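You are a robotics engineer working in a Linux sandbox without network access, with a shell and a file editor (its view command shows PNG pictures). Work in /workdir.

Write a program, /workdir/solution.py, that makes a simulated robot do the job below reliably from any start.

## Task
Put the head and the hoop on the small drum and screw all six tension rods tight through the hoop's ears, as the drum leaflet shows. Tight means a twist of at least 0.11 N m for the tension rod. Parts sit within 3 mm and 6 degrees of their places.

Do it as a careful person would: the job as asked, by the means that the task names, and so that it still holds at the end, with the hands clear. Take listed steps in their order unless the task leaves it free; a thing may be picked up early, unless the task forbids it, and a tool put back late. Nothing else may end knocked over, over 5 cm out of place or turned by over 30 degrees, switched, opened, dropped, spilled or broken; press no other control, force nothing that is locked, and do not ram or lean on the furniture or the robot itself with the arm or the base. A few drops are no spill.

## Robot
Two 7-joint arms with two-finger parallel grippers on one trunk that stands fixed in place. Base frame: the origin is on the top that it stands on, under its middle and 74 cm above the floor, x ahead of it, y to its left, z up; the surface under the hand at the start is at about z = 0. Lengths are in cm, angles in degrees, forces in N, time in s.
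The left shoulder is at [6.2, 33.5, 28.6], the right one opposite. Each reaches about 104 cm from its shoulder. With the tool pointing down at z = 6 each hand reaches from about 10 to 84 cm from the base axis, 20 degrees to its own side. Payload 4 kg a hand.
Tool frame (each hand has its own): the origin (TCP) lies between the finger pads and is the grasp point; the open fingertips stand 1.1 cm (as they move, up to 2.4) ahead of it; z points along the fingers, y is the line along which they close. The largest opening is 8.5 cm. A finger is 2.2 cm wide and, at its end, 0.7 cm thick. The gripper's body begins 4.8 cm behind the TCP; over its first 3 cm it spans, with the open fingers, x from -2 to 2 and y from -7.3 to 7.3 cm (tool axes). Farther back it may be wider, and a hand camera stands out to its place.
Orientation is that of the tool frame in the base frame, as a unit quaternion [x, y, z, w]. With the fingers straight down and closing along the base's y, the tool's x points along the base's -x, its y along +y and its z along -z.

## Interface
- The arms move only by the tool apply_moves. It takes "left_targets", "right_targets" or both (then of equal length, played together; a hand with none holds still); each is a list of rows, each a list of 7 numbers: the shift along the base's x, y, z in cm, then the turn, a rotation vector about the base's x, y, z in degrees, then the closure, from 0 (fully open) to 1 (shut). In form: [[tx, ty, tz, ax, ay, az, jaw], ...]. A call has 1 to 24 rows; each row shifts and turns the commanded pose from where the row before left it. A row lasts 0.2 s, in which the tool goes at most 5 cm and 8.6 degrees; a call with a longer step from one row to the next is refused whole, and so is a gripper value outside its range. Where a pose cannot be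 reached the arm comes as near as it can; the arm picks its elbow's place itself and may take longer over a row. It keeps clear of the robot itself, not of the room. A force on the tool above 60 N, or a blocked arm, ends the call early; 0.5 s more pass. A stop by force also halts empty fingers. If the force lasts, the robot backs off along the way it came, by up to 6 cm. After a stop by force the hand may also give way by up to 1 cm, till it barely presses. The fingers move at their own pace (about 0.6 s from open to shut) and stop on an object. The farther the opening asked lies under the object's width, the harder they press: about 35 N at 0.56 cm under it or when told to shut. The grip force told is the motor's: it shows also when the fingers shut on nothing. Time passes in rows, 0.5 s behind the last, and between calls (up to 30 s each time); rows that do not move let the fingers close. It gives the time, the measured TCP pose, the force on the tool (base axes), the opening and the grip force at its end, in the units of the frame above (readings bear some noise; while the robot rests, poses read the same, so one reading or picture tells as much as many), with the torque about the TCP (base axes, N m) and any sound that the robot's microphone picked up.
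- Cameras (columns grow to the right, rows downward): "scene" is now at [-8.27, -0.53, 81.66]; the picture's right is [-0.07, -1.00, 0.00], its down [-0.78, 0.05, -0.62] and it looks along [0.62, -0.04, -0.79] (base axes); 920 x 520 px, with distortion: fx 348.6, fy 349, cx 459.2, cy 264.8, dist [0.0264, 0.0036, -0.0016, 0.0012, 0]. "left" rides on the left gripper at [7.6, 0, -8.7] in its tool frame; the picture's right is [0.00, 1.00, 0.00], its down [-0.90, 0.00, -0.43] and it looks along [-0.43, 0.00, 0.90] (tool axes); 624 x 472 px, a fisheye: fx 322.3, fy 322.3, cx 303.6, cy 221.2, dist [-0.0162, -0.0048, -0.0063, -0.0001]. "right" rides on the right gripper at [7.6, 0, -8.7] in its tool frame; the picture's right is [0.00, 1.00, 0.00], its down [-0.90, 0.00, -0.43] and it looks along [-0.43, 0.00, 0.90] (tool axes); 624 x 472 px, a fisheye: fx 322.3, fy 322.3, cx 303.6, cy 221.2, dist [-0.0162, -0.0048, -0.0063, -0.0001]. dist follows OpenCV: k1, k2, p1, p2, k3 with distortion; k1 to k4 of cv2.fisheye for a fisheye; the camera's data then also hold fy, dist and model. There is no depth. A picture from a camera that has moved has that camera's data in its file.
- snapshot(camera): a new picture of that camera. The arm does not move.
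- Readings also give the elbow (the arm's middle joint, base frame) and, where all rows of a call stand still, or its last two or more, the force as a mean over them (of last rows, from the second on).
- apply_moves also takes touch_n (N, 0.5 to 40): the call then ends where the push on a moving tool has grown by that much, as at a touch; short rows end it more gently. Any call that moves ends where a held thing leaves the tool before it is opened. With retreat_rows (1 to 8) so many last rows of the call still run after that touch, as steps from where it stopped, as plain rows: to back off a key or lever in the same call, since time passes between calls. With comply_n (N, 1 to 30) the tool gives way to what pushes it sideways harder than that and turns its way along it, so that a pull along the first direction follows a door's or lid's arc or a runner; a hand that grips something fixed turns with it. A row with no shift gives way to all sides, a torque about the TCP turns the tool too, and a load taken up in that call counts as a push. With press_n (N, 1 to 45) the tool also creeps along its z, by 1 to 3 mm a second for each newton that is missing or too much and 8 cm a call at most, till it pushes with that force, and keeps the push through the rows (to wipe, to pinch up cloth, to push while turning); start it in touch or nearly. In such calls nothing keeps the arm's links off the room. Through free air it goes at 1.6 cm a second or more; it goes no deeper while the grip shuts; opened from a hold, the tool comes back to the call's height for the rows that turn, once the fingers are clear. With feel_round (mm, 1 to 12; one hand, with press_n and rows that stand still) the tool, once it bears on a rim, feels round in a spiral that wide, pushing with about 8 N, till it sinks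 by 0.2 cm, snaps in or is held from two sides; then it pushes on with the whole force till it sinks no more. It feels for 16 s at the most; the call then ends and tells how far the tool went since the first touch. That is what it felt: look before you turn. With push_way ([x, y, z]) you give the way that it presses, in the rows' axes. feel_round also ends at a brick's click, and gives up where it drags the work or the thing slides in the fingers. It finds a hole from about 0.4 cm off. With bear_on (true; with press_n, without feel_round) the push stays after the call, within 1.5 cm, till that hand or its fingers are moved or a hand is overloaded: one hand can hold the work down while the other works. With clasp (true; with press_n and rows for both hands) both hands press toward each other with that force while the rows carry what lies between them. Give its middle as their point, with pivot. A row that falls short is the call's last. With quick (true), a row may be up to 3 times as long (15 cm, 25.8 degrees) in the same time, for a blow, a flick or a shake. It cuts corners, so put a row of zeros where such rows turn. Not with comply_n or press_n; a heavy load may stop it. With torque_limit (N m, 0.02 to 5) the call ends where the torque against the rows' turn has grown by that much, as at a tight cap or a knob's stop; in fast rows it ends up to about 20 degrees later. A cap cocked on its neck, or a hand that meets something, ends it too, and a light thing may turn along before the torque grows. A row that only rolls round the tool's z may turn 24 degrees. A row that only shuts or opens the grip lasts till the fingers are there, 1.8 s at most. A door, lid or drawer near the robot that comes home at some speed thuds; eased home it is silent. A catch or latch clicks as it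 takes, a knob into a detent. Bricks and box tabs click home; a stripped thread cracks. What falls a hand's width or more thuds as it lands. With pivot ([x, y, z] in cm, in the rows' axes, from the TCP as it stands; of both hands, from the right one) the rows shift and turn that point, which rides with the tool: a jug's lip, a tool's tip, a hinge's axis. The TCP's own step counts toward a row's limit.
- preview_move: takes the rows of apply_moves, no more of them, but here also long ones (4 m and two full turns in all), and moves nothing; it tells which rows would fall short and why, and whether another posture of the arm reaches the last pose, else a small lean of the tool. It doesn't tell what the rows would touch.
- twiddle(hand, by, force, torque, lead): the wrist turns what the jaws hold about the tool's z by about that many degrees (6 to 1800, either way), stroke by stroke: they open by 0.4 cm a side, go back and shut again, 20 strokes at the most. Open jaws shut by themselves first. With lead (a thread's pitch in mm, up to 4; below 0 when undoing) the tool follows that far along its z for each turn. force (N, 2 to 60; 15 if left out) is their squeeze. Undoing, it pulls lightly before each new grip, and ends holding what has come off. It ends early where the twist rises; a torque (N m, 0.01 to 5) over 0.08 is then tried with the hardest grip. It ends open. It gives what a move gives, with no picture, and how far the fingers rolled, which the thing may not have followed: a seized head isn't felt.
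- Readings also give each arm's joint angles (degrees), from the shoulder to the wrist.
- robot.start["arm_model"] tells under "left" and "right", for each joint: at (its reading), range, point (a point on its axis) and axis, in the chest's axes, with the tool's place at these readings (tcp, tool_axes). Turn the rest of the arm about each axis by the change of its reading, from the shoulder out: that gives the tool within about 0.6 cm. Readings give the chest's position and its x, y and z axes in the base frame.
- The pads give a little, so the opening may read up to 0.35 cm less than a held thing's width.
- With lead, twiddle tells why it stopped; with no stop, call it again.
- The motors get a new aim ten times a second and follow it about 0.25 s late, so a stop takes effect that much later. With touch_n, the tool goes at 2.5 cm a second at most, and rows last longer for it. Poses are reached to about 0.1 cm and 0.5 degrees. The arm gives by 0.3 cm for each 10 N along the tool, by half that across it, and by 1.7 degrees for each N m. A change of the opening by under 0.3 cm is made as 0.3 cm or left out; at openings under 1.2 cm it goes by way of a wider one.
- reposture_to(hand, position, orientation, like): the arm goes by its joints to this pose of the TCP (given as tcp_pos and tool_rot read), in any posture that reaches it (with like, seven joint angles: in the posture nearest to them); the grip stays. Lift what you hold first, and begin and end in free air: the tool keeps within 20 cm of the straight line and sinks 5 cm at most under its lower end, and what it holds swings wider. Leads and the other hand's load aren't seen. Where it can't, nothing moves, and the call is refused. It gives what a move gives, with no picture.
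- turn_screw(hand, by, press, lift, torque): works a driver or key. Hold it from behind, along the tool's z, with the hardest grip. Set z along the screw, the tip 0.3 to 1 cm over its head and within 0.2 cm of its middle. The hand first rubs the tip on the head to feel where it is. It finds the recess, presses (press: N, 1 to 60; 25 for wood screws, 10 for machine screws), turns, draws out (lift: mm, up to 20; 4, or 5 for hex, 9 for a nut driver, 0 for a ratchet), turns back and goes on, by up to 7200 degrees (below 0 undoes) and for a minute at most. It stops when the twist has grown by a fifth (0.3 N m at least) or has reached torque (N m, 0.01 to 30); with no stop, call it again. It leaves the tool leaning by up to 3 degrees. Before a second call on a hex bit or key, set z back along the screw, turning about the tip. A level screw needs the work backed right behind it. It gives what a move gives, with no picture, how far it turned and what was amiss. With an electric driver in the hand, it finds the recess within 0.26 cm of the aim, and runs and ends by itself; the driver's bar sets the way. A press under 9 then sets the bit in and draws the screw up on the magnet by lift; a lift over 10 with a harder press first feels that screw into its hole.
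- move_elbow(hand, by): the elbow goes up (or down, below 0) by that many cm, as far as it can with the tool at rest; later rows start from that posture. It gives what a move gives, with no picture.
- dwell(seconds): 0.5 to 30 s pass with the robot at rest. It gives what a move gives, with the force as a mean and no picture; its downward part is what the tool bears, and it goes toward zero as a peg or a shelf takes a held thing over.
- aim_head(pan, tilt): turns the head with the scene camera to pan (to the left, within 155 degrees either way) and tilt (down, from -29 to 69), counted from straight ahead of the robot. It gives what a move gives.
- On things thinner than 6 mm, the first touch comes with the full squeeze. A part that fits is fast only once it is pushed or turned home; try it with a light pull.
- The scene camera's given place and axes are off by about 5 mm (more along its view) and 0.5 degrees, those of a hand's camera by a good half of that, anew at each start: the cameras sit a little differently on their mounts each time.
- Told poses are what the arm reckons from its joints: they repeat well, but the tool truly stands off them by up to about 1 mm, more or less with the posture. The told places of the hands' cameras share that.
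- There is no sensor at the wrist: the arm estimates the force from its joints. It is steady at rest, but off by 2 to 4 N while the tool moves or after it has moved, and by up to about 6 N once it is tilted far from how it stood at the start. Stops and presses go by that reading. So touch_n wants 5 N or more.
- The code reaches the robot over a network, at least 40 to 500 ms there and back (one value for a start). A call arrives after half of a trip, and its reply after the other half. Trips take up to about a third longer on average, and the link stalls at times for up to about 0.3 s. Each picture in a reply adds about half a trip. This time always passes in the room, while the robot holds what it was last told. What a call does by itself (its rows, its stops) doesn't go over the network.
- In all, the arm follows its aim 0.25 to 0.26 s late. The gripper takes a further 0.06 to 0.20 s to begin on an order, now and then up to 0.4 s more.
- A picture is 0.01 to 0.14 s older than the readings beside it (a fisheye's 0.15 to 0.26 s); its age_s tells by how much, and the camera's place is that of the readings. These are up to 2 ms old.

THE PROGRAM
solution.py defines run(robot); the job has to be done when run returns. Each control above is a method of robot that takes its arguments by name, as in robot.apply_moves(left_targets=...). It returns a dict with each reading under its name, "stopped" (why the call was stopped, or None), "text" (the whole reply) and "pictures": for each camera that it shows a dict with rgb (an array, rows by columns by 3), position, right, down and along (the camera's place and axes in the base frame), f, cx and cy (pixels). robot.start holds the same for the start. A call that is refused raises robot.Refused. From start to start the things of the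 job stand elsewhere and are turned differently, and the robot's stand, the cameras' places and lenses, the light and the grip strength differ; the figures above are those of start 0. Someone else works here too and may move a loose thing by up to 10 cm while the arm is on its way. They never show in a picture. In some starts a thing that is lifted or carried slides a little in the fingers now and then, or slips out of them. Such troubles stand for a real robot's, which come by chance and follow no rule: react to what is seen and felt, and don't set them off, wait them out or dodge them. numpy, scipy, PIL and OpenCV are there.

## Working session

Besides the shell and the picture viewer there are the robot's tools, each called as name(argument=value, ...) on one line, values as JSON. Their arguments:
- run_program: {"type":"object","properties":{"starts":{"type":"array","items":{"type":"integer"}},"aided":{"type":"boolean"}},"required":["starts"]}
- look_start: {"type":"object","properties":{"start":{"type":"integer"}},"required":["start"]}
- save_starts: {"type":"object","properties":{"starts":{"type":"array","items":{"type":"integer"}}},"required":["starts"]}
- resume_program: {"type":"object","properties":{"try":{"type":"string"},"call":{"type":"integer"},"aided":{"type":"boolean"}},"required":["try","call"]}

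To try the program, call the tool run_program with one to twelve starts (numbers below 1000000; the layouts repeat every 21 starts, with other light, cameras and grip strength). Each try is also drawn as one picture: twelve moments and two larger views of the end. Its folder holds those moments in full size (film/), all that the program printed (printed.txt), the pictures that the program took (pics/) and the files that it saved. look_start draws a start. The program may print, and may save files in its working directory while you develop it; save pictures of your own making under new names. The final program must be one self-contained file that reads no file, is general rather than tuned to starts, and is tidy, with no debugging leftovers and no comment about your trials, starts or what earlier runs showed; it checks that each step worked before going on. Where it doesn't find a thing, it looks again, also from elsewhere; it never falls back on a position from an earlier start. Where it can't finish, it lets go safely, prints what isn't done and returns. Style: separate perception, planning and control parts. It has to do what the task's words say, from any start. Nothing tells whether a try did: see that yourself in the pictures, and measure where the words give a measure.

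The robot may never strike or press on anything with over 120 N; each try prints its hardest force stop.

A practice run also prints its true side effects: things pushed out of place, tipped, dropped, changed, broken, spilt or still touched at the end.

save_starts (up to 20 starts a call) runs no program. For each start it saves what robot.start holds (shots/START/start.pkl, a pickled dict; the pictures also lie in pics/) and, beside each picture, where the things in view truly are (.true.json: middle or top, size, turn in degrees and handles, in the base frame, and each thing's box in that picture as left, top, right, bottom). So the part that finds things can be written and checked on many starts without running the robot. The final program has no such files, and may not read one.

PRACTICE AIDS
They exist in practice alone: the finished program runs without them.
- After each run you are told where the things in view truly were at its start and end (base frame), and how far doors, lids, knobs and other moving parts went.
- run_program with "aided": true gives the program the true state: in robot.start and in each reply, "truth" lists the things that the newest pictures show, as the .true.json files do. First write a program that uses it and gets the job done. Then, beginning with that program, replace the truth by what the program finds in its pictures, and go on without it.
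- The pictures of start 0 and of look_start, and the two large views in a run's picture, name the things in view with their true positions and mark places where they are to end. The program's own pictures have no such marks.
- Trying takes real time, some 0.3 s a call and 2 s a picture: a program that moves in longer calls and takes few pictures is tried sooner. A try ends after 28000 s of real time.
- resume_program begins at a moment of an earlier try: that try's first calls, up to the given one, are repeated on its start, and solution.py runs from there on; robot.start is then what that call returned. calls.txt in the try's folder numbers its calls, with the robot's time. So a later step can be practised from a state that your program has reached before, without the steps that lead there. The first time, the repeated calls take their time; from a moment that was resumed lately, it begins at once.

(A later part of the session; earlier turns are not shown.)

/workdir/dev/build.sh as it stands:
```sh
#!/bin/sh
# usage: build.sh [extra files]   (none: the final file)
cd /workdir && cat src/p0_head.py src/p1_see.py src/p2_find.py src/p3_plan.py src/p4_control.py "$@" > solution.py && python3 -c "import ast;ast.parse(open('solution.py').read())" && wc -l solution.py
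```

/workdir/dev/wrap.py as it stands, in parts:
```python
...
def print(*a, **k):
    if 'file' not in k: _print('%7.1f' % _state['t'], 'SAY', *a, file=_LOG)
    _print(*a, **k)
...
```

View /workdir/dev/v_47.png

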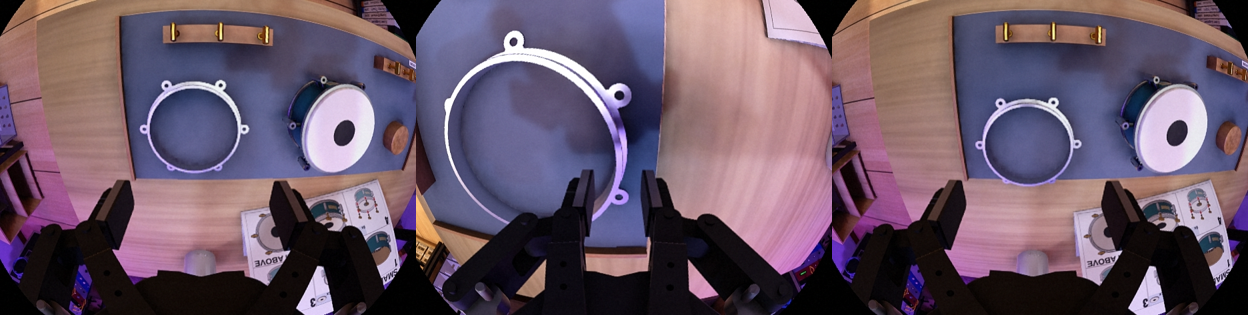

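run_program(starts=[37,58,41,51,53,55,57,60,61,64,65,66])

```text
start 37: the program ran to its end; ended at 1312 s after 632 calls; force stops 0; side effects: none; picture: runs/030_start37/film.png
truly, at the start (base frame, cm): drum head middle [47.0, -27.0, 4.5], turned 90.0 degrees; drum hoop middle [47.0, 24.0, 2.1], turned 90.0 degrees; tension rod middle [63.8, -16.5, 4.7], turned -180.0 degrees; tension rod middle [63.8, -23.0, 4.7], turned -180.0 degrees; tension rod middle [63.8, -29.5, 4.7], turned -180.0 degrees; tension rod middle [63.8, 13.5, 4.7], turned -180.0 degrees; tension rod middle [63.8, 20.0, 4.7], turned -180.0 degrees; tension rod middle [63.8, 26.5, 4.7], turned -180.0 degrees; small drum shell middle [50.0, -1.5, 5.3], turned 90.0 degrees; drum leaflet middle [20.3, 6.4, 13.3], turned 89.0 degrees; reel deck zero button middle [59.2, -67.5, 15.4], slid to -0.0 (shut 0.0, open 0.2); small drum tray middle [52.0, -1.5, 2.5], turned 90.0 degrees; reel deck stop button middle [63.4, -67.5, 15.4], slid to -0.0 (shut 0.0, open 0.2); reel deck play button middle [67.6, -67.5, 15.4], slid to -0.0 (shut 0.0, open 0.2); reel deck wind button middle [71.8, -67.5, 15.4], slid to -0.0 (shut 0.0, open 0.2); reel deck rewind button middle [76.0, -67.5, 15.4], slid to -0.0 (shut 0.0, open 0.2)
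truly, at the end (base frame, cm): drum head middle [48.7, -1.4, 9.0], turned 74.0 degrees; drum hoop middle [48.7, -1.4, 10.1], turned 75.0 degrees; tension rod middle [46.1, -10.4, 9.6], turned 74.0 degrees; tension rod middle [55.1, -8.1, 9.6], turned 75.0 degrees; tension rod middle [39.6, -3.7, 9.6], turned 74.0 degrees; tension rod middle [51.2, 7.5, 9.6], turned -106.0 degrees; tension rod middle [57.7, 0.9, 9.6], turned -106.0 degrees; tension rod middle [42.2, 5.3, 9.6], turned -105.0 degrees; small drum shell middle [48.7, -1.4, 5.3], turned 74.0 degrees; small drum tray middle [52.0, -1.5, 2.5], turned 90.0 degrees; drum leaflet middle [20.3, 6.4, 13.3], turned 89.0 degrees; reel deck zero button middle [59.2, -67.5, 15.4], slid to -0.0 (shut 0.0, open 0.2)
truly, parts that move: reel deck zero button slides from 0 (shut) to 2 (open) mm: -0 at the start, -0 to -0 on the way, -0 at the end; reel deck stop button slides from 0 (shut) to 2 (open) mm: -0 at the start, -0 to -0 on the way, -0 at the end; reel deck play button slides from 0 (shut) to 2 (open) mm: -0 at the start, -0 to -0 on the way, -0 at the end; reel deck wind button slides from 0 (shut) to 2 (open) mm: -0 at the start, -0 to -0 on the way, -0 at the end; reel deck rewind button slides from 0 (shut) to 2 (open) mm: -0 at the start, -0 to -0 on the way, -0 at the end
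Trouble while putting the hoop on: the hoop is not where it was seen
Rod 1 is tight: it has borne 0.54 N m.
Rod 2 is tight: it has borne 0.59 N m.
Rod 3 is tight: it has borne 0.51 N m.
Rod 4 is tight: it has borne 0.65 N m.
Rod 5 is tight: it has borne 0.63 N m.
Rod 6 is tight: it has borne 0.59 N m.
The drum is assembled.

start 58: the simulator could not run this start; take another

start 41: the program ran to its end; ended at 1193 s after 602 calls; force stops 0; side effects: none; picture: runs/030_start41/film.png
truly, at the start (base frame, cm): drum head middle [42.0, -32.0, 4.5], turned 90.0 degrees; drum hoop middle [42.0, 19.0, 2.1], turned 90.0 degrees; tension rod middle [58.8, -21.5, 4.7], turned -180.0 degrees; tension rod middle [58.8, -28.0, 4.7], turned -180.0 degrees; tension rod middle [58.8, -34.5, 4.7], turned -180.0 degrees; tension rod middle [58.8, 8.5, 4.7], turned -180.0 degrees; tension rod middle [58.8, 15.0, 4.7], turned -180.0 degrees; tension rod middle [58.8, 21.5, 4.7], turned -180.0 degrees; small drum shell middle [45.0, -6.5, 5.3], turned 90.0 degrees; small drum tray middle [47.0, -6.5, 2.5], turned 90.0 degrees; drum leaflet middle [17.1, -2.2, 13.3], turned 92.0 degrees
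truly, at the end (base frame, cm): drum head middle [44.9, -6.6, 9.0], turned 85.0 degrees; drum hoop middle [44.9, -6.6, 10.1], turned 85.0 degrees; tension rod middle [43.9, -15.8, 9.6], turned 84.0 degrees; tension rod middle [52.4, -12.0, 9.6], turned 84.0 degrees; tension rod middle [36.4, -10.4, 9.6], turned 84.0 degrees; tension rod middle [45.8, 2.7, 9.6], turned -96.0 degrees; tension rod middle [53.4, -2.8, 9.6], turned -96.0 degrees; tension rod middle [37.3, -1.1, 9.6], turned -95.0 degrees; small drum shell middle [44.9, -6.6, 5.3], turned 84.0 degrees; small drum tray middle [47.0, -6.5, 2.5], turned 90.0 degrees; drum leaflet middle [17.1, -2.2, 13.3], turned 92.0 degrees; reel deck zero button middle [54.2, -72.5, 15.4], slid to -0.0 (shut 0.0, open 0.2)
truly, parts that move: reel deck zero button slides from 0 (shut) to 2 (open) mm: -0 at the start, -0 to -0 on the way, -0 at the end; reel deck stop button slides from 0 (shut) to 2 (open) mm: -0 at the start, -0 to -0 on the way, -0 at the end; reel deck play button slides from 0 (shut) to 2 (open) mm: -0 at the start, -0 to -0 on the way, -0 at the end; reel deck wind button slides from 0 (shut) to 2 (open) mm: -0 at the start, -0 to -0 on the way, -0 at the end; reel deck rewind button slides from 0 (shut) to 2 (open) mm: -0 at the start, -0 to -0 on the way, -0 at the end
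Rod 1 is tight: it has borne 0.44 N m.
Rod 2 is tight: it has borne 0.49 N m.
Rod 3 is tight: it has borne 0.44 N m.
Rod 4 is tight: it has borne 0.43 N m.
Rod 5 is tight: it has borne 0.51 N m.
Rod 6 is tight: it has borne 0.51 N m.
The drum is assembled.

start 51: the program ran to its end; ended at 1255 s after 607 calls; force stops 0; side effects: none; picture: runs/030_start51/film.png
truly, at the start (base frame, cm): drum head middle [47.0, -27.0, 4.5], turned 90.0 degrees; drum hoop middle [47.0, 24.0, 2.1], turned 90.0 degrees; tension rod middle [63.8, -16.5, 4.7], turned -180.0 degrees; tension rod middle [63.8, -23.0, 4.7], turned -180.0 degrees; tension rod middle [63.8, -29.5, 4.7], turned -180.0 degrees; tension rod middle [63.8, 13.5, 4.7], turned -180.0 degrees; tension rod middle [63.8, 20.0, 4.7], turned -180.0 degrees; tension rod middle [63.8, 26.5, 4.7], turned -180.0 degrees; drum leaflet middle [20.7, -2.3, 13.3], turned 94.0 degrees; small drum shell middle [50.0, -1.5, 5.3], turned 90.0 degrees; small drum tray middle [52.0, -1.5, 2.5], turned 90.0 degrees; reel deck zero button middle [59.2, -67.5, 15.4], slid to -0.0 (shut 0.0, open 0.2); reel deck stop button middle [63.4, -67.5, 15.4], slid to -0.0 (shut 0.0, open 0.2)
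truly, at the end (base frame, cm): drum head middle [49.7, -1.5, 9.0], turned 79.0 degrees; drum hoop middle [49.7, -1.5, 10.1], turned 79.0 degrees; tension rod middle [47.9, -10.6, 9.6], turned 79.0 degrees; tension rod middle [56.7, -7.6, 9.6], turned 79.0 degrees; tension rod middle [40.9, -4.5, 9.6], turned 79.0 degrees; tension rod middle [51.5, 7.6, 9.6], turned -101.0 degrees; tension rod middle [58.5, 1.5, 9.6], turned -102.0 degrees; tension rod middle [42.7, 4.6, 9.6], turned -101.0 degrees; small drum shell middle [49.7, -1.5, 5.3], turned 79.0 degrees; small drum tray middle [52.0, -1.5, 2.5], turned 90.0 degrees; drum leaflet middle [20.7, -2.3, 13.3], turned 94.0 degrees; reel deck zero button middle [59.2, -67.5, 15.4], slid to -0.0 (shut 0.0, open 0.2)
truly, parts that move: reel deck zero button slides from 0 (shut) to 2 (open) mm: -0 at the start, -0 to -0 on the way, -0 at the end; reel deck stop button slides from 0 (shut) to 2 (open) mm: -0 at the start, -0 to -0 on the way, -0 at the end; reel deck play button slides from 0 (shut) to 2 (open) mm: -0 at the start, -0 to -0 on the way, -0 at the end; reel deck wind button slides from 0 (shut) to 2 (open) mm: -0 at the start, -0 to -0 on the way, -0 at the end; reel deck rewind button slides from 0 (shut) to 2 (open) mm: -0 at the start, -0 to -0 on the way, -0 at the end
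Rod 1 is tight: it has borne 0.76 N m.
Rod 2 is tight: it has borne 0.50 N m.
Rod 3 is tight: it has borne 0.71 N m.
Rod 4 is tight: it has borne 0.57 N m.
Rod 5 is tight: it has borne 0.55 N m.
Rod 6 is tight: it has borne 0.59 N m.
The drum is assembled.

start 53: the program ran to its end; ended at 1255 s after 609 calls; force stops 0; side effects: none; picture: runs/030_start53/film.png
truly, at the start (base frame, cm): drum head middle [47.0, -27.0, 4.5], turned 90.0 degrees; drum hoop middle [47.0, 24.0, 2.1], turned 90.0 degrees; tension rod middle [63.8, -16.5, 4.7], turned -180.0 degrees; tension rod middle [63.8, -23.0, 4.7], turned -180.0 degrees; tension rod middle [63.8, -29.5, 4.7], turned -180.0 degrees; tension rod middle [63.8, 13.5, 4.7], turned -180.0 degrees; tension rod middle [63.8, 20.0, 4.7], turned -180.0 degrees; tension rod middle [63.8, 26.5, 4.7], turned -180.0 degrees; drum leaflet middle [21.1, -5.2, 13.3], turned 92.0 degrees; small drum shell middle [50.0, -1.5, 5.3], turned 90.0 degrees; small drum tray middle [52.0, -1.5, 2.5], turned 90.0 degrees
truly, at the end (base frame, cm): drum head middle [50.0, -1.6, 9.0], turned 83.0 degrees; drum hoop middle [49.9, -1.6, 10.1], turned 83.0 degrees; tension rod middle [48.9, -10.8, 9.6], turned 83.0 degrees; tension rod middle [57.4, -7.2, 9.6], turned 84.0 degrees; tension rod middle [41.5, -5.2, 9.6], turned 83.0 degrees; tension rod middle [51.2, 7.7, 9.6], turned -97.0 degrees; tension rod middle [58.6, 2.1, 9.6], turned -97.0 degrees; tension rod middle [42.6, 4.1, 9.6], turned -97.0 degrees; small drum shell middle [50.0, -1.5, 5.3], turned 83.0 degrees; small drum tray middle [52.0, -1.5, 2.5], turned 90.0 degrees; drum leaflet middle [21.1, -5.2, 13.3], turned 92.0 degrees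; reel deck zero button middle [59.2, -67.5, 15.4], slid to -0.0 (shut 0.0, open 0.2)
truly, parts that move: reel deck zero button slides from 0 (shut) to 2 (open) mm: -0 at the start, -0 to -0 on the way, -0 at the end; reel deck stop button slides from 0 (shut) to 2 (open) mm: -0 at the start, -0 to -0 on the way, -0 at the end; reel deck play button slides from 0 (shut) to 2 (open) mm: -0 at the start, -0 to -0 on the way, -0 at the end; reel deck wind button slides from 0 (shut) to 2 (open) mm: -0 at the start, -0 to -0 on the way, -0 at the end; reel deck rewind button slides from 0 (shut) to 2 (open) mm: -0 at the start, -0 to -0 on the way, -0 at the end
Rod 1 is tight: it has borne 0.41 N m.
Rod 2 is tight: it has borne 0.48 N m.
Rod 3 is tight: it has borne 0.51 N m.
Rod 4 is tight: it has borne 0.59 N m.
Rod 5 is tight: it has borne 0.58 N m.
Rod 6 is tight: it has borne 0.47 N m.
The drum is assembled.

start 55: the program ran to its end; ended at 1218 s after 606 calls; force stops 0; side effects: none; picture: runs/030_start55/film.png
truly, at the start (base frame, cm): drum head middle [47.0, -27.0, 4.5], turned 90.0 degrees; drum hoop middle [47.0, 24.0, 2.1], turned 90.0 degrees; tension rod middle [63.8, -16.5, 4.7], turned -180.0 degrees; tension rod middle [63.8, -23.0, 4.7], turned -180.0 degrees; tension rod middle [63.8, -29.5, 4.7], turned -180.0 degrees; tension rod middle [63.8, 13.5, 4.7], turned -180.0 degrees; tension rod middle [63.8, 20.0, 4.7], turned -180.0 degrees; tension rod middle [63.8, 26.5, 4.7], turned -180.0 degrees; small drum shell middle [50.0, -1.5, 5.3], turned 90.0 degrees; small drum tray middle [52.0, -1.5, 2.5], turned 90.0 degrees; drum leaflet middle [20.7, -3.2, 13.3], turned 85.0 degrees
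truly, at the end (base frame, cm): drum head middle [50.0, -1.3, 9.0], turned 88.0 degrees; drum hoop middle [50.0, -1.4, 10.1], turned 87.0 degrees; tension rod middle [49.6, -10.6, 9.6], turned 87.0 degrees; tension rod middle [57.8, -6.4, 9.6], turned 88.0 degrees; tension rod middle [41.7, -5.6, 9.6], turned 87.0 degrees; tension rod middle [50.5, 7.9, 9.6], turned -93.0 degrees; tension rod middle [58.3, 2.9, 9.6], turned -93.0 degrees; tension rod middle [42.2, 3.7, 9.6], turned -92.0 degrees; small drum shell middle [50.0, -1.3, 5.3], turned 87.0 degrees; small drum tray middle [52.0, -1.5, 2.5], turned 90.0 degrees; drum leaflet middle [20.7, -3.2, 13.3], turned 85.0 degrees; reel deck zero button middle [59.2, -67.5, 15.4], slid to -0.0 (shut 0.0, open 0.2)
truly, parts that move: reel deck zero button slides from 0 (shut) to 2 (open) mm: -0 at the start, -0 to -0 on the way, -0 at the end; reel deck stop button slides from 0 (shut) to 2 (open) mm: -0 at the start, -0 to -0 on the way, -0 at the end; reel deck play button slides from 0 (shut) to 2 (open) mm: -0 at the start, -0 to -0 on the way, -0 at the end; reel deck wind button slides from 0 (shut) to 2 (open) mm: -0 at the start, -0 to -0 on the way, -0 at the end; reel deck rewind button slides from 0 (shut) to 2 (open) mm: -0 at the start, -0 to -0 on the way, -0 at the end
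Rod 1 is tight: it has borne 0.46 N m.
Rod 2 is tight: it has borne 0.33 N m.
Rod 3 is tight: it has borne 0.51 N m.
Rod 4 is tight: it has borne 0.42 N m.
Rod 5 is tight: it has borne 0.43 N m.
Rod 6 is tight: it has borne 0.56 N m.
The drum is assembled.

start 57: the program ran to its end; ended at 1151 s after 607 calls; force stops 0; side effects: none; picture: runs/030_start57/film.png
truly, at the start (base frame, cm): drum head middle [47.0, -27.0, 4.5], turned 90.0 degrees; drum hoop middle [47.0, 24.0, 2.1], turned 90.0 degrees; tension rod middle [63.8, -16.5, 4.7], turned -180.0 degrees; tension rod middle [63.8, -23.0, 4.7], turned -180.0 degrees; tension rod middle [63.8, -29.5, 4.7], turned -180.0 degrees; tension rod middle [63.8, 13.5, 4.7], turned -180.0 degrees; tension rod middle [63.8, 20.0, 4.7], turned -180.0 degrees; tension rod middle [63.8, 26.5, 4.7], turned -180.0 degrees; small drum shell middle [50.0, -1.5, 5.3], turned 90.0 degrees; drum leaflet middle [21.7, 4.7, 13.3], turned 85.0 degrees; small drum tray middle [52.0, -1.5, 2.5], turned 90.0 degrees; reel deck zero button middle [59.2, -67.5, 15.4], slid to -0.0 (shut 0.0, open 0.2); reel deck stop button middle [63.4, -67.5, 15.4], slid to -0.0 (shut 0.0, open 0.2); reel deck play button middle [67.6, -67.5, 15.4], slid to -0.0 (shut 0.0, open 0.2); reel deck wind button middle [71.8, -67.5, 15.4], slid to -0.0 (shut 0.0, open 0.2)
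truly, at the end (base frame, cm): drum head middle [49.9, -1.4, 9.0], turned 79.0 degrees; drum hoop middle [49.8, -1.4, 10.1], turned 79.0 degrees; tension rod middle [48.1, -10.5, 9.6], turned 79.0 degrees; tension rod middle [56.9, -7.5, 9.6], turned 79.0 degrees; tension rod middle [41.1, -4.4, 9.6], turned 79.0 degrees; tension rod middle [51.6, 7.7, 9.6], turned -101.0 degrees; tension rod middle [58.6, 1.6, 9.6], turned -101.0 degrees; tension rod middle [42.8, 4.7, 9.6], turned -102.0 degrees; small drum shell middle [49.9, -1.4, 5.3], turned 79.0 degrees; small drum tray middle [52.0, -1.5, 2.5], turned 90.0 degrees; drum leaflet middle [21.7, 4.7, 13.3], turned 85.0 degrees; reel deck zero button middle [59.2, -67.5, 15.4], slid to -0.0 (shut 0.0, open 0.2)
truly, parts that move: reel deck zero button slides from 0 (shut) to 2 (open) mm: -0 at the start, -0 to -0 on the way, -0 at the end; reel deck stop button slides from 0 (shut) to 2 (open) mm: -0 at the start, -0 to -0 on the way, -0 at the end; reel deck play button slides from 0 (shut) to 2 (open) mm: -0 at the start, -0 to -0 on the way, -0 at the end; reel deck wind button slides from 0 (shut) to 2 (open) mm: -0 at the start, -0 to -0 on the way, -0 at the end; reel deck rewind button slides from 0 (shut) to 2 (open) mm: -0 at the start, -0 to -0 on the way, -0 at the end
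Rod 1 is tight: it has borne 0.52 N m.
Rod 2 is tight: it has borne 0.57 N m.
Rod 3 is tight: it has borne 0.52 N m.
Rod 4 is tight: it has borne 0.69 N m.
Rod 5 is tight: it has borne 0.60 N m.
Rod 6 is tight: it has borne 0.46 N m.
The drum is assembled.

start 60: the program ran to its end; ended at 1171 s after 606 calls; force stops 0; side effects: none; picture: runs/030_start60/film.png
truly, at the start (base frame, cm): drum head middle [47.0, -27.0, 4.5], turned 90.0 degrees; drum hoop middle [47.0, 24.0, 2.1], turned 90.0 degrees; tension rod middle [63.8, -16.5, 4.7], turned -180.0 degrees; tension rod middle [63.8, -23.0, 4.7], turned -180.0 degrees; tension rod middle [63.8, -29.5, 4.7], turned -180.0 degrees; tension rod middle [63.8, 13.5, 4.7], turned -180.0 degrees; tension rod middle [63.8, 20.0, 4.7], turned -180.0 degrees; tension rod middle [63.8, 26.5, 4.7], turned -180.0 degrees; drum leaflet middle [20.3, 2.1, 13.3], turned 91.0 degrees; small drum shell middle [50.0, -1.5, 5.3], turned 90.0 degrees; small drum tray middle [52.0, -1.5, 2.5], turned 90.0 degrees; reel deck zero button middle [59.2, -67.5, 15.4], slid to -0.0 (shut 0.0, open 0.2); reel deck stop button middle [63.4, -67.5, 15.4], slid to -0.0 (shut 0.0, open 0.2)
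truly, at the end (base frame, cm): drum head middle [49.9, -1.3, 9.0], turned 86.0 degrees; drum hoop middle [49.9, -1.3, 10.1], turned 86.0 degrees; tension rod middle [49.3, -10.6, 9.6], turned 85.0 degrees; tension rod middle [57.7, -6.6, 9.6], turned 86.0 degrees; tension rod middle [41.6, -5.3, 9.6], turned 86.0 degrees; tension rod middle [50.8, 8.0, 9.6], turned -95.0 degrees; tension rod middle [58.4, 2.7, 9.6], turned -95.0 degrees; tension rod middle [42.4, 4.0, 9.6], turned -95.0 degrees; small drum shell middle [50.0, -1.3, 5.3], turned 85.0 degrees; small drum tray middle [52.0, -1.5, 2.5], turned 90.0 degrees; drum leaflet middle [20.3, 2.1, 13.3], turned 91.0 degrees; reel deck zero button middle [59.2, -67.5, 15.4], slid to -0.0 (shut 0.0, open 0.2)
truly, parts that move: reel deck zero button slides from 0 (shut) to 2 (open) mm: -0 at the start, -0 to -0 on the way, -0 at the end; reel deck stop button slides from 0 (shut) to 2 (open) mm: -0 at the start, -0 to -0 on the way, -0 at the end; reel deck play button slides from 0 (shut) to 2 (open) mm: -0 at the start, -0 to -0 on the way, -0 at the end; reel deck wind button slides from 0 (shut) to 2 (open) mm: -0 at the start, -0 to -0 on the way, -0 at the end; reel deck rewind button slides from 0 (shut) to 2 (open) mm: -0 at the start, -0 to -0 on the way, -0 at the end
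Rod 1 is tight: it has borne 0.47 N m.
Rod 2 is tight: it has borne 0.52 N m.
Rod 3 is tight: it has borne 0.43 N m.
Rod 4 is tight: it has borne 0.61 N m.
Rod 5 is tight: it has borne 0.59 N m.
Rod 6 is tight: it has borne 0.52 N m.
The drum is assembled.

start 61: the program ran to its end; ended at 1437 s after 658 calls; force stops 0; side effects: none; picture: runs/030_start61/film.png
truly, at the start (base frame, cm): drum head middle [47.0, -17.0, 4.5], turned 90.0 degrees; drum hoop middle [47.0, 34.0, 2.1], turned 90.0 degrees; tension rod middle [63.8, -6.5, 4.7], turned -180.0 degrees; tension rod middle [63.8, -13.0, 4.7], turned -180.0 degrees; tension rod middle [63.8, -19.5, 4.7], turned -180.0 degrees; tension rod middle [63.8, 23.5, 4.7], turned -180.0 degrees; tension rod middle [63.8, 30.0, 4.7], turned -180.0 degrees; tension rod middle [63.8, 36.5, 4.7], turned -180.0 degrees; drum leaflet middle [19.0, 2.5, 13.3], turned 100.0 degrees; small drum shell middle [50.0, 8.5, 5.3], turned 90.0 degrees; small drum tray middle [52.0, 8.5, 2.5], turned 90.0 degrees
truly, at the end (base frame, cm): drum head middle [49.8, 8.5, 9.0], turned 85.0 degrees; drum hoop middle [49.8, 8.5, 10.1], turned 85.0 degrees; tension rod middle [48.9, -0.8, 9.6], turned 68.0 degrees; tension rod middle [57.4, 3.1, 9.6], turned 85.0 degrees; tension rod middle [41.3, 4.6, 9.6], turned 85.0 degrees; tension rod middle [50.6, 17.7, 9.6], turned -95.0 degrees; tension rod middle [58.2, 12.3, 9.6], turned 161.0 degrees; tension rod middle [42.2, 13.8, 9.6], turned -95.0 degrees; small drum shell middle [49.8, 8.5, 5.3], turned 85.0 degrees; small drum tray middle [52.0, 8.6, 2.5], turned 90.0 degrees; drum leaflet middle [19.0, 2.5, 13.3], turned 100.0 degrees; reel deck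 zero button middle [59.2, -57.5, 15.4], slid to -0.0 (shut 0.0, open 0.2)
truly, parts that move: reel deck zero button slides from 0 (shut) to 2 (open) mm: -0 at the start, -0 to -0 on the way, -0 at the end; reel deck stop button slides from 0 (shut) to 2 (open) mm: -0 at the start, -0 to -0 on the way, -0 at the end; reel deck play button slides from 0 (shut) to 2 (open) mm: -0 at the start, -0 to -0 on the way, -0 at the end; reel deck wind button slides from 0 (shut) to 2 (open) mm: -0 at the start, -0 to -0 on the way, -0 at the end; reel deck rewind button slides from 0 (shut) to 2 (open) mm: -0 at the start, -0 to -0 on the way, -0 at the end
Rod 1 is tight: it has borne 0.45 N m.
Rod 2 is tight: it has borne 0.64 N m.
Rod 3 is tight: it has borne 0.64 N m.
Rod 4 is tight: it has borne 0.75 N m.
Rod 5 is tight: it has borne 0.49 N m.
Rod 6 is tight: it has borne 0.82 N m.
The drum is assembled.

start 64: the program ran to its end; ended at 1239 s after 615 calls; force stops 0; side effects: none; picture: runs/030_start64/film.png
truly, at the start (base frame, cm): drum head middle [47.0, -37.0, 4.5], turned 90.0 degrees; drum hoop middle [47.0, 14.0, 2.1], turned 90.0 degrees; tension rod middle [63.8, -26.5, 4.7], turned -180.0 degrees; tension rod middle [63.8, -33.0, 4.7], turned -180.0 degrees; tension rod middle [63.8, -39.5, 4.7], turned -180.0 degrees; tension rod middle [63.8, 3.5, 4.7], turned -180.0 degrees; tension rod middle [63.8, 10.0, 4.7], turned -180.0 degrees; tension rod middle [63.8, 16.5, 4.7], turned -180.0 degrees; small drum shell middle [50.0, -11.5, 5.3], turned 90.0 degrees; small drum tray middle [52.0, -11.5, 2.5], turned 90.0 degrees; drum leaflet middle [20.4, -3.1, 13.3], turned 84.0 degrees; reel deck zero button middle [59.2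, -77.5, 15.4], slid to -0.0 (shut 0.0, open 0.2); reel deck stop button middle [63.4, -77.5, 15.4], slid to -0.0 (shut 0.0, open 0.2); reel deck play button middle [67.6, -77.5, 15.4], slid to -0.0 (shut 0.0, open 0.2)
truly, at the end (base frame, cm): drum head middle [49.9, -11.7, 9.0], turned 83.0 degrees; drum hoop middle [49.9, -11.7, 10.1], turned 83.0 degrees; tension rod middle [48.6, -20.9, 9.6], turned 82.0 degrees; tension rod middle [57.2, -17.3, 9.6], turned 82.0 degrees; tension rod middle [41.3, -15.2, 9.6], turned 82.0 degrees; tension rod middle [51.1, -2.4, 9.6], turned -98.0 degrees; tension rod middle [58.5, -8.1, 9.6], turned -98.0 degrees; tension rod middle [42.5, -6.0, 9.6], turned -98.0 degrees; small drum shell middle [49.9, -11.6, 5.3], turned 82.0 degrees; small drum tray middle [52.0, -11.5, 2.5], turned 90.0 degrees; drum leaflet middle [20.4, -3.1, 13.3], turned 84.0 degrees; reel deck zero button middle [59.2, -77.5, 15.4], slid to -0.0 (shut 0.0, open 0.2)
truly, parts that move: reel deck zero button slides from 0 (shut) to 2 (open) mm: -0 at the start, -0 to -0 on the way, -0 at the end; reel deck stop button slides from 0 (shut) to 2 (open) mm: -0 at the start, -0 to -0 on the way, -0 at the end; reel deck play button slides from 0 (shut) to 2 (open) mm: -0 at the start, -0 to -0 on the way, -0 at the end
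Rod 1 is tight: it has borne 0.64 N m.
Rod 2 is tight: it has borne 0.63 N m.
Rod 3 is tight: it has borne 0.48 N m.
Rod 4 is tight: it has borne 0.60 N m.
Rod 5 is tight: it has borne 0.46 N m.
Rod 6 is tight: it has borne 0.52 N m.
The drum is assembled.

start 65: the program ran to its end; ended at 1135 s after 604 calls; force stops 0; side effects: none; picture: runs/030_start65/film.png
truly, at the start (base frame, cm): drum head middle [47.0, -17.0, 4.5], turned 90.0 degrees; drum hoop middle [47.0, 34.0, 2.1], turned 90.0 degrees; tension rod middle [63.8, -6.5, 4.7], turned -180.0 degrees; tension rod middle [63.8, -13.0, 4.7], turned -180.0 degrees; tension rod middle [63.8, -19.5, 4.7], turned -180.0 degrees; tension rod middle [63.8, 23.5, 4.7], turned -180.0 degrees; tension rod middle [63.8, 30.0, 4.7], turned -180.0 degrees; tension rod middle [63.8, 36.5, 4.7], turned -180.0 degrees; small drum shell middle [50.0, 8.5, 5.3], turned 90.0 degrees; small drum tray middle [52.0, 8.5, 2.5], turned 90.0 degrees; drum leaflet middle [20.3, 1.8, 13.3], turned 87.0 degrees
truly, at the end (base frame, cm): drum head middle [50.2, 8.5, 9.0], turned 84.0 degrees; drum hoop middle [50.2, 8.5, 10.1], turned 84.0 degrees; tension rod middle [49.1, -0.8, 9.6], turned 84.0 degrees; tension rod middle [57.6, 3.0, 9.6], turned 84.0 degrees; tension rod middle [41.6, 4.7, 9.6], turned 84.0 degrees; tension rod middle [51.1, 17.7, 9.6], turned -96.0 degrees; tension rod middle [58.6, 12.2, 9.6], turned -96.0 degrees; tension rod middle [42.6, 13.9, 9.6], turned -96.0 degrees; small drum shell middle [50.1, 8.4, 5.3], turned 84.0 degrees; small drum tray middle [52.0, 8.5, 2.5], turned 90.0 degrees; drum leaflet middle [20.3, 1.8, 13.3], turned 87.0 degrees; reel deck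 zero button middle [59.2, -57.5, 15.4], slid to -0.0 (shut 0.0, open 0.2)
truly, parts that move: reel deck zero button slides from 0 (shut) to 2 (open) mm: -0 at the start, -0 to -0 on the way, -0 at the end; reel deck stop button slides from 0 (shut) to 2 (open) mm: -0 at the start, -0 to -0 on the way, -0 at the end; reel deck play button slides from 0 (shut) to 2 (open) mm: -0 at the start, -0 to -0 on the way, -0 at the end; reel deck wind button slides from 0 (shut) to 2 (open) mm: -0 at the start, -0 to -0 on the way, -0 at the end; reel deck rewind button slides from 0 (shut) to 2 (open) mm: -0 at the start, -0 to -0 on the way, -0 at the end
Rod 1 is tight: it has borne 0.60 N m.
Rod 2 is tight: it has borne 0.40 N m.
Rod 3 is tight: it has borne 0.42 N m.
Rod 4 is tight: it has borne 0.53 N m.
Rod 5 is tight: it has borne 0.57 N m.
Rod 6 is tight: it has borne 0.45 N m.
The drum is assembled.

start 66: the program ran to its end; ended at 1281 s after 606 calls; force stops 0; side effects: none; picture: runs/030_start66/film.png
truly, at the start (base frame, cm): drum head middle [47.0, -17.0, 4.5], turned 90.0 degrees; drum hoop middle [47.0, 34.0, 2.1], turned 90.0 degrees; tension rod middle [63.8, -6.5, 4.7], turned -180.0 degrees; tension rod middle [63.8, -13.0, 4.7], turned -180.0 degrees; tension rod middle [63.8, -19.5, 4.7], turned -180.0 degrees; tension rod middle [63.8, 23.5, 4.7], turned -180.0 degrees; tension rod middle [63.8, 30.0, 4.7], turned -180.0 degrees; tension rod middle [63.8, 36.5, 4.7], turned -180.0 degrees; small drum shell middle [50.0, 8.5, 5.3], turned 90.0 degrees; small drum tray middle [52.0, 8.5, 2.5], turned 90.0 degrees; drum leaflet middle [19.3, -0.1, 13.3], turned 82.0 degrees
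truly, at the end (base frame, cm): drum head middle [49.8, 8.5, 9.0], turned 81.0 degrees; drum hoop middle [49.7, 8.5, 10.1], turned 82.0 degrees; tension rod middle [48.3, -0.6, 9.6], turned 81.0 degrees; tension rod middle [57.0, 2.7, 9.6], turned 82.0 degrees; tension rod middle [41.0, 5.2, 9.6], turned 81.0 degrees; tension rod middle [51.2, 17.7, 9.6], turned -99.0 degrees; tension rod middle [58.4, 11.9, 9.6], turned -99.0 degrees; tension rod middle [42.5, 14.4, 9.6], turned -99.0 degrees; small drum shell middle [49.7, 8.5, 5.3], turned 81.0 degrees; small drum tray middle [52.0, 8.5, 2.5], turned 90.0 degrees; drum leaflet middle [19.3, -0.1, 13.3], turned 82.0 degrees; reel deck zero button middle [59.2, -57.5, 15.4], slid to -0.0 (shut 0.0, open 0.2)
truly, parts that move: reel deck zero button slides from 0 (shut) to 2 (open) mm: -0 at the start, -0 to -0 on the way, -0 at the end; reel deck stop button slides from 0 (shut) to 2 (open) mm: -0 at the start, -0 to -0 on the way, -0 at the end; reel deck play button slides from 0 (shut) to 2 (open) mm: -0 at the start, -0 to -0 on the way, -0 at the end; reel deck wind button slides from 0 (shut) to 2 (open) mm: -0 at the start, -0 to -0 on the way, -0 at the end; reel deck rewind button slides from 0 (shut) to 2 (open) mm: -0 at the start, -0 to -0 on the way, -0 at the end
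Rod 1 is tight: it has borne 0.52 N m.
Rod 2 is tight: it has borne 0.59 N m.
Rod 3 is tight: it has borne 0.39 N m.
Rod 4 is tight: it has borne 0.54 N m.
Rod 5 is tight: it has borne 0.57 N m.
Rod 6 is tight: it has borne 0.62 N m.
The drum is assembled.
```

```bash
cd /workdir && dev/build.sh dev/wrap.py
```

```text
1915 solution.py
```

run_program(starts=[37], aided=true)

```text
start 37: the program ran to its end; ended at 1367 s after 639 calls; force stops 0; side effects: none; picture: runs/031_start37/film.png
truly, at the start (base frame, cm): drum head middle [47.0, -27.0, 4.5], turned 90.0 degrees; drum hoop middle [47.0, 24.0, 2.1], turned 90.0 degrees; tension rod middle [63.8, -16.5, 4.7], turned -180.0 degrees; tension rod middle [63.8, -23.0, 4.7], turned -180.0 degrees; tension rod middle [63.8, -29.5, 4.7], turned -180.0 degrees; tension rod middle [63.8, 13.5, 4.7], turned -180.0 degrees; tension rod middle [63.8, 20.0, 4.7], turned -180.0 degrees; tension rod middle [63.8, 26.5, 4.7], turned -180.0 degrees; small drum shell middle [50.0, -1.5, 5.3], turned 90.0 degrees; drum leaflet middle [20.3, 6.4, 13.3], turned 89.0 degrees; reel deck zero button middle [59.2, -67.5, 15.4], slid to -0.0 (shut 0.0, open 0.2); small drum tray middle [52.0, -1.5, 2.5], turned 90.0 degrees; reel deck stop button middle [63.4, -67.5, 15.4], slid to -0.0 (shut 0.0, open 0.2); reel deck play button middle [67.6, -67.5, 15.4], slid to -0.0 (shut 0.0, open 0.2); reel deck wind button middle [71.8, -67.5, 15.4], slid to -0.0 (shut 0.0, open 0.2); reel deck rewind button middle [76.0, -67.5, 15.4], slid to -0.0 (shut 0.0, open 0.2)
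truly, at the end (base frame, cm): drum head middle [47.3, -1.3, 9.0], turned 67.0 degrees; drum hoop middle [47.3, -1.3, 10.1], turned 66.0 degrees; tension rod middle [43.4, -9.8, 9.6], turned 66.0 degrees; tension rod middle [52.7, -8.8, 9.6], turned 68.0 degrees; tension rod middle [38.0, -2.2, 9.6], turned 70.0 degrees; tension rod middle [51.0, 7.2, 9.6], turned -114.0 degrees; tension rod middle [56.5, -0.3, 9.6], turned -114.0 degrees; tension rod middle [41.8, 6.3, 9.6], turned -113.0 degrees; small drum shell middle [47.2, -1.3, 5.3], turned 66.0 degrees; small drum tray middle [52.0, -1.5, 2.5], turned 90.0 degrees; drum leaflet middle [20.3, 6.4, 13.3], turned 89.0 degrees
truly, parts that move: reel deck zero button slides from 0 (shut) to 2 (open) mm: -0 at the start, -0 to -0 on the way, -0 at the end; reel deck stop button slides from 0 (shut) to 2 (open) mm: -0 at the start, -0 to -0 on the way, -0 at the end; reel deck play button slides from 0 (shut) to 2 (open) mm: -0 at the start, -0 to -0 on the way, -0 at the end; reel deck wind button slides from 0 (shut) to 2 (open) mm: -0 at the start, -0 to -0 on the way, -0 at the end; reel deck rewind button slides from 0 (shut) to 2 (open) mm: -0 at the start, -0 to -0 on the way, -0 at the end
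Rod 1 is tight: it has borne 0.41 N m.
Trouble while screwing in rod 2: the drum is not where it was seen
Rod 2 is tight: it has borne 0.41 N m.
Rod 3 is tight: it has borne 0.60 N m.
Rod 4 is tight: it has borne 0.67 N m.
Rod 5 is tight: it has borne 0.52 N m.
Rod 6 is tight: it has borne 0.59 N m.
The drum is assembled.
```

```bash
cd /workdir && cp dev/old/final_029.py solution.py; L=runs/031_start37/log.txt; grep -E "FIT (follow|find_drum).* hoop " $L | awk '{print}' | sed -e 's/ear .*ERR/ERR/' | cut -c1-120 | tail -22; n=$(grep -n "Rod 1 is tight" $L | cut -d: -f1); sed -n "$((n-34)),${n}p" $L | grep -v OFF | sed -e 's/FitRod.screw_in.//' -e 's/ J7.*//' | cut -c1-170
```

```text
    FIT follow 0.2s 19 hoop [47.02 23.98  3.13 30.06 -0.06  0.02] ERR [ 0.02 -0.02 -0.02] yaw 0.1 tilt 0
    FIT follow 0.1s 20 hoop [47.02 24.02  3.11 30.08  0.13 -0.08] ERR [ 0.02  0.02 -0.04] yaw 0.1 tilt 0
    FIT follow 0.2s 24 hoop [ 49.85  -1.69  11.17 -30.42  -0.03   0.04] ERR [-0.05  0.01  0.02] yaw 0.6 tilt 0
    FIT follow 0.2s 27 hoop [ 49.91  -1.69  11.1  -30.47   0.     0.  ] ERR [ 0.01  0.01 -0.05] yaw 0.5 tilt 0
    FIT follow 0.0s 28 hoop [ 49.88  -1.72  11.1  -30.49   0.     0.  ] ERR [-0.02 -0.02 -0.05] yaw 0.5 tilt 0
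    FIT follow 0.2s 31 hoop [ 49.52  -1.58  11.1  -28.01   0.     0.  ] ERR [ 2.32 -0.08 -0.05] yaw 20.0 tilt 0
    FIT find_drum 0.3s 32 hoop [47.2  -1.49 11.1  11.69  0.    0.  ] ERR [ 0.    0.01 -0.05] yaw -0.3 tilt 0
    FIT follow 0.1s 33 hoop [ 47.2   -1.5   11.11 -48.2    0.08  -0.  ] ERR [ 0.    0.   -0.04] yaw -0.2 tilt 0
    FIT follow 0.2s 34 hoop [ 47.23  -1.51  11.1  -48.36   0.     0.  ] ERR [ 0.03 -0.01 -0.05] yaw -0.4 tilt 0
    FIT follow 0.0s 35 hoop [ 47.21  -1.5   11.1  -48.32   0.     0.  ] ERR [ 0.01 -0.   -0.05] yaw -0.3 tilt 0
    FIT follow 0.2s 38 hoop [ 47.19  -1.55  11.1  -48.5    0.     0.  ] ERR [-0.01 -0.05 -0.05] yaw 0.5 tilt 0
    FIT follow 0.0s 39 hoop [ 47.17  -1.53  11.1  -48.47   0.     0.  ] ERR [-0.03 -0.03 -0.05] yaw 0.5 tilt 0
    FIT follow 0.2s 42 hoop [ 47.09  -1.38  11.1  -50.29   0.     0.  ] ERR [-0.11  0.02 -0.05] yaw -0.3 tilt 0
    FIT follow 0.0s 43 hoop [ 47.14  -1.39  11.1  -50.4    0.     0.  ] ERR [-0.06  0.01 -0.05] yaw -0.4 tilt 0
    FIT follow 0.1s 46 hoop [ 47.3   -1.5   11.1  -50.93   0.     0.  ] ERR [ 0.1   0.   -0.05] yaw 0.1 tilt 0
    FIT follow 0.0s 47 hoop [ 47.29  -1.51  11.1  -50.96   0.     0.  ] ERR [ 0.09 -0.01 -0.05] yaw 0.0 tilt 0
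    FIT follow 0.2s 50 hoop [ 47.19  -1.47  11.1  -51.46   0.     0.  ] ERR [-0.01 -0.07 -0.05] yaw 0.5 tilt 0
    FIT follow 0.0s 51 hoop [ 47.17  -1.47  11.1  -51.6    0.     0.  ] ERR [-0.03 -0.07 -0.05] yaw 0.4 tilt 0
    FIT find_drum 0.2s 52 hoop [47.3  -1.45 11.1   5.92  0.    0.  ] ERR [ 0.   -0.15 -0.05] yaw -0.1 tilt 0
    FIT follow 0.2s 53 hoop [ 47.26  -1.38  11.15 -54.1    0.12  -0.15] ERR [-0.03 -0.08  0.  ] yaw -0.1 tilt 0
  347.3 turn left 13 {'torque_limit': 0.35} P [49.99, 7.87, 13.98] A 102.1 -0.1 -0.1 F [-2.8, 3.9, -0.2] T [-0.2, -0.28, 0.18] w 0.8
  349.7 turn left 8 {'torque_limit': 0.4} P [50.1, 7.88, 13.98] A 90.6 -0.1 -0.1 F [-0.5, 3.8, 0.1] T [-0.17, 0.02, 0.2] w 0.8
  350.7 turn left 1  P [50.1, 7.88, 13.98] A 89.7 -0.1 -0.1 F [-0.7, 4.0, 0.4] T [-0.15, 0.09, 0.18] w 0.8
  351.7 turn left 1  P [50.13, 7.88, 13.98] A 89.0 -0.1 -0.1 F [-0.4, 3.7, 0.0] T [-0.16, 0.03, 0.35] w 0.8
  352.7 turn left 1  P [50.27, 7.83, 13.98] A 88.4 -0.1 -0.2 F [1.5, 2.5, 0.2] T [-0.06, 0.0, 0.42] w 0.8
  353.7 turn left 1  P [50.3, 7.75, 14.01] A 87.1 -0.0 -0.5 F [4.9, -0.8, 0.2] T [0.12, -0.11, 0.55] w 0.8
  354.7 turn left 1  P [50.33, 7.7, 14.02] A 86.4 0.1 -0.2 F [5.7, 0.3, -0.2] T [-0.02, 0.04, 0.55] w 0.8
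  355.7 turn left 1  P [50.32, 7.69, 14.01] A 85.2 0.2 -0.4 F [5.1, -0.7, 0.0] T [0.12, -0.04, 0.47] w 0.8
  356.7 turn left 1  P [50.37, 7.6, 14.02] A 84.3 0.1 -0.4 F [6.5, -1.2, -0.4] T [-0.16, 0.26, 0.56] w 0.8
  357.7 turn left 1  P [50.23, 7.65, 14.0] A 82.9 0.1 -0.4 F [4.7, -2.0, -0.7] T [0.06, 0.12, 0.43] w 0.8
  358.7 turn left 1  P [50.24, 7.62, 14.0] A 81.9 0.2 -0.2 F [5.4, -1.9, -0.6] T [0.12, 0.06, 0.38] w 0.8
  359.7 turn left 1  P [50.22, 7.55, 14.0] A 81.2 0.2 -0.6 F [5.3, -2.3, -0.7] T [-0.07, 0.11, 0.42] w 0.8
  360.7 turn left 1  P [50.21, 7.55, 13.98] A 79.9 0.1 -0.3 F [4.7, -2.3, -0.7] T [0.03, 0.23, 0.36] w 0.8
  361.7 turn left 1  P [50.19, 7.6, 13.98] A 78.8 0.2 -0.1 F [4.4, -2.0, -0.3] T [0.08, 0.31, 0.3] w 0.8
  364.3 turn left 5 {'torque_limit': 0.3} P [50.14, 7.51, 13.99] A 70.4 0.1 -0.6 F [4.1, -4.9, 0.4] T [0.12, 0.17, 0.49] w 0.84
  366.1 let_go left 1  P [50.17, 7.49, 13.97] A 70.2 0.1 -0.5 F [1.4, 0.7, 0.6] T [-0.13, 0.27, 0.08] w 3.77
  367.7 FitRod.rise left 4  P [49.99, 7.8, 21.64] A 69.6 0.4 -0.2 F [0.3, 0.8, -0.1] T [-0.19, 0.17, -0.03] w 3.77
  367.7 SAY Rod 1 is tight: it has borne 0.41 N m.
```

```bash
cd /workdir && cat > dev/tw4.py <<'E'
import re,glob,numpy as np,pickle
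np.set_printoptions(precision=2,suppress=True,linewidth=200)
pat=re.compile(r'^\s*([\d.]+) (\S+) (left|right) (\d+) (\{.*?\})? ?P (\[.*?\]) A (\S+) (\S+) (\S+) F (\[.*?\]) T (\[.*?\]) w (\S+)')
rods=[]
for f in sorted(glob.glob('runs/*/log.txt')):
    cur=[];c=None
    for l in open(f):
        m=re.match(r'\s+FIT \S+ \S+ \d+ hoop \[\s*(\S+)\s+(\S+)\s+(\S+)\s+(\S+)',l)
        if m: c=np.array([float(m[1]),float(m[2])])
        m=pat.match(l)
        if m and 'screw_in' in m[2]:
            cur.append(dict(kind=m[2].split('screw_in')[1],rows=int(m[4]),opt=m[5] or '',P=np.array(eval(m[6])),yaw=float(m[7]),F=np.array(eval(m[10])),T=eval(m[11])[2],w=float(m[12]),side=m[3]))
        if 'is tight' in l:
            if len(cur)>20: rods.append((f,l.split()[3],c,cur))
            cur=[]
pickle.dump(rods,open('/tmp/rods.pkl','wb'))
from collections import Counter
print(Counter(r[0].split('/')[1][:3] for r in rods))
E
python3 dev/tw4.py
```

```text
Counter({'019': 60, '028': 18, '020': 7, '031': 6})
```

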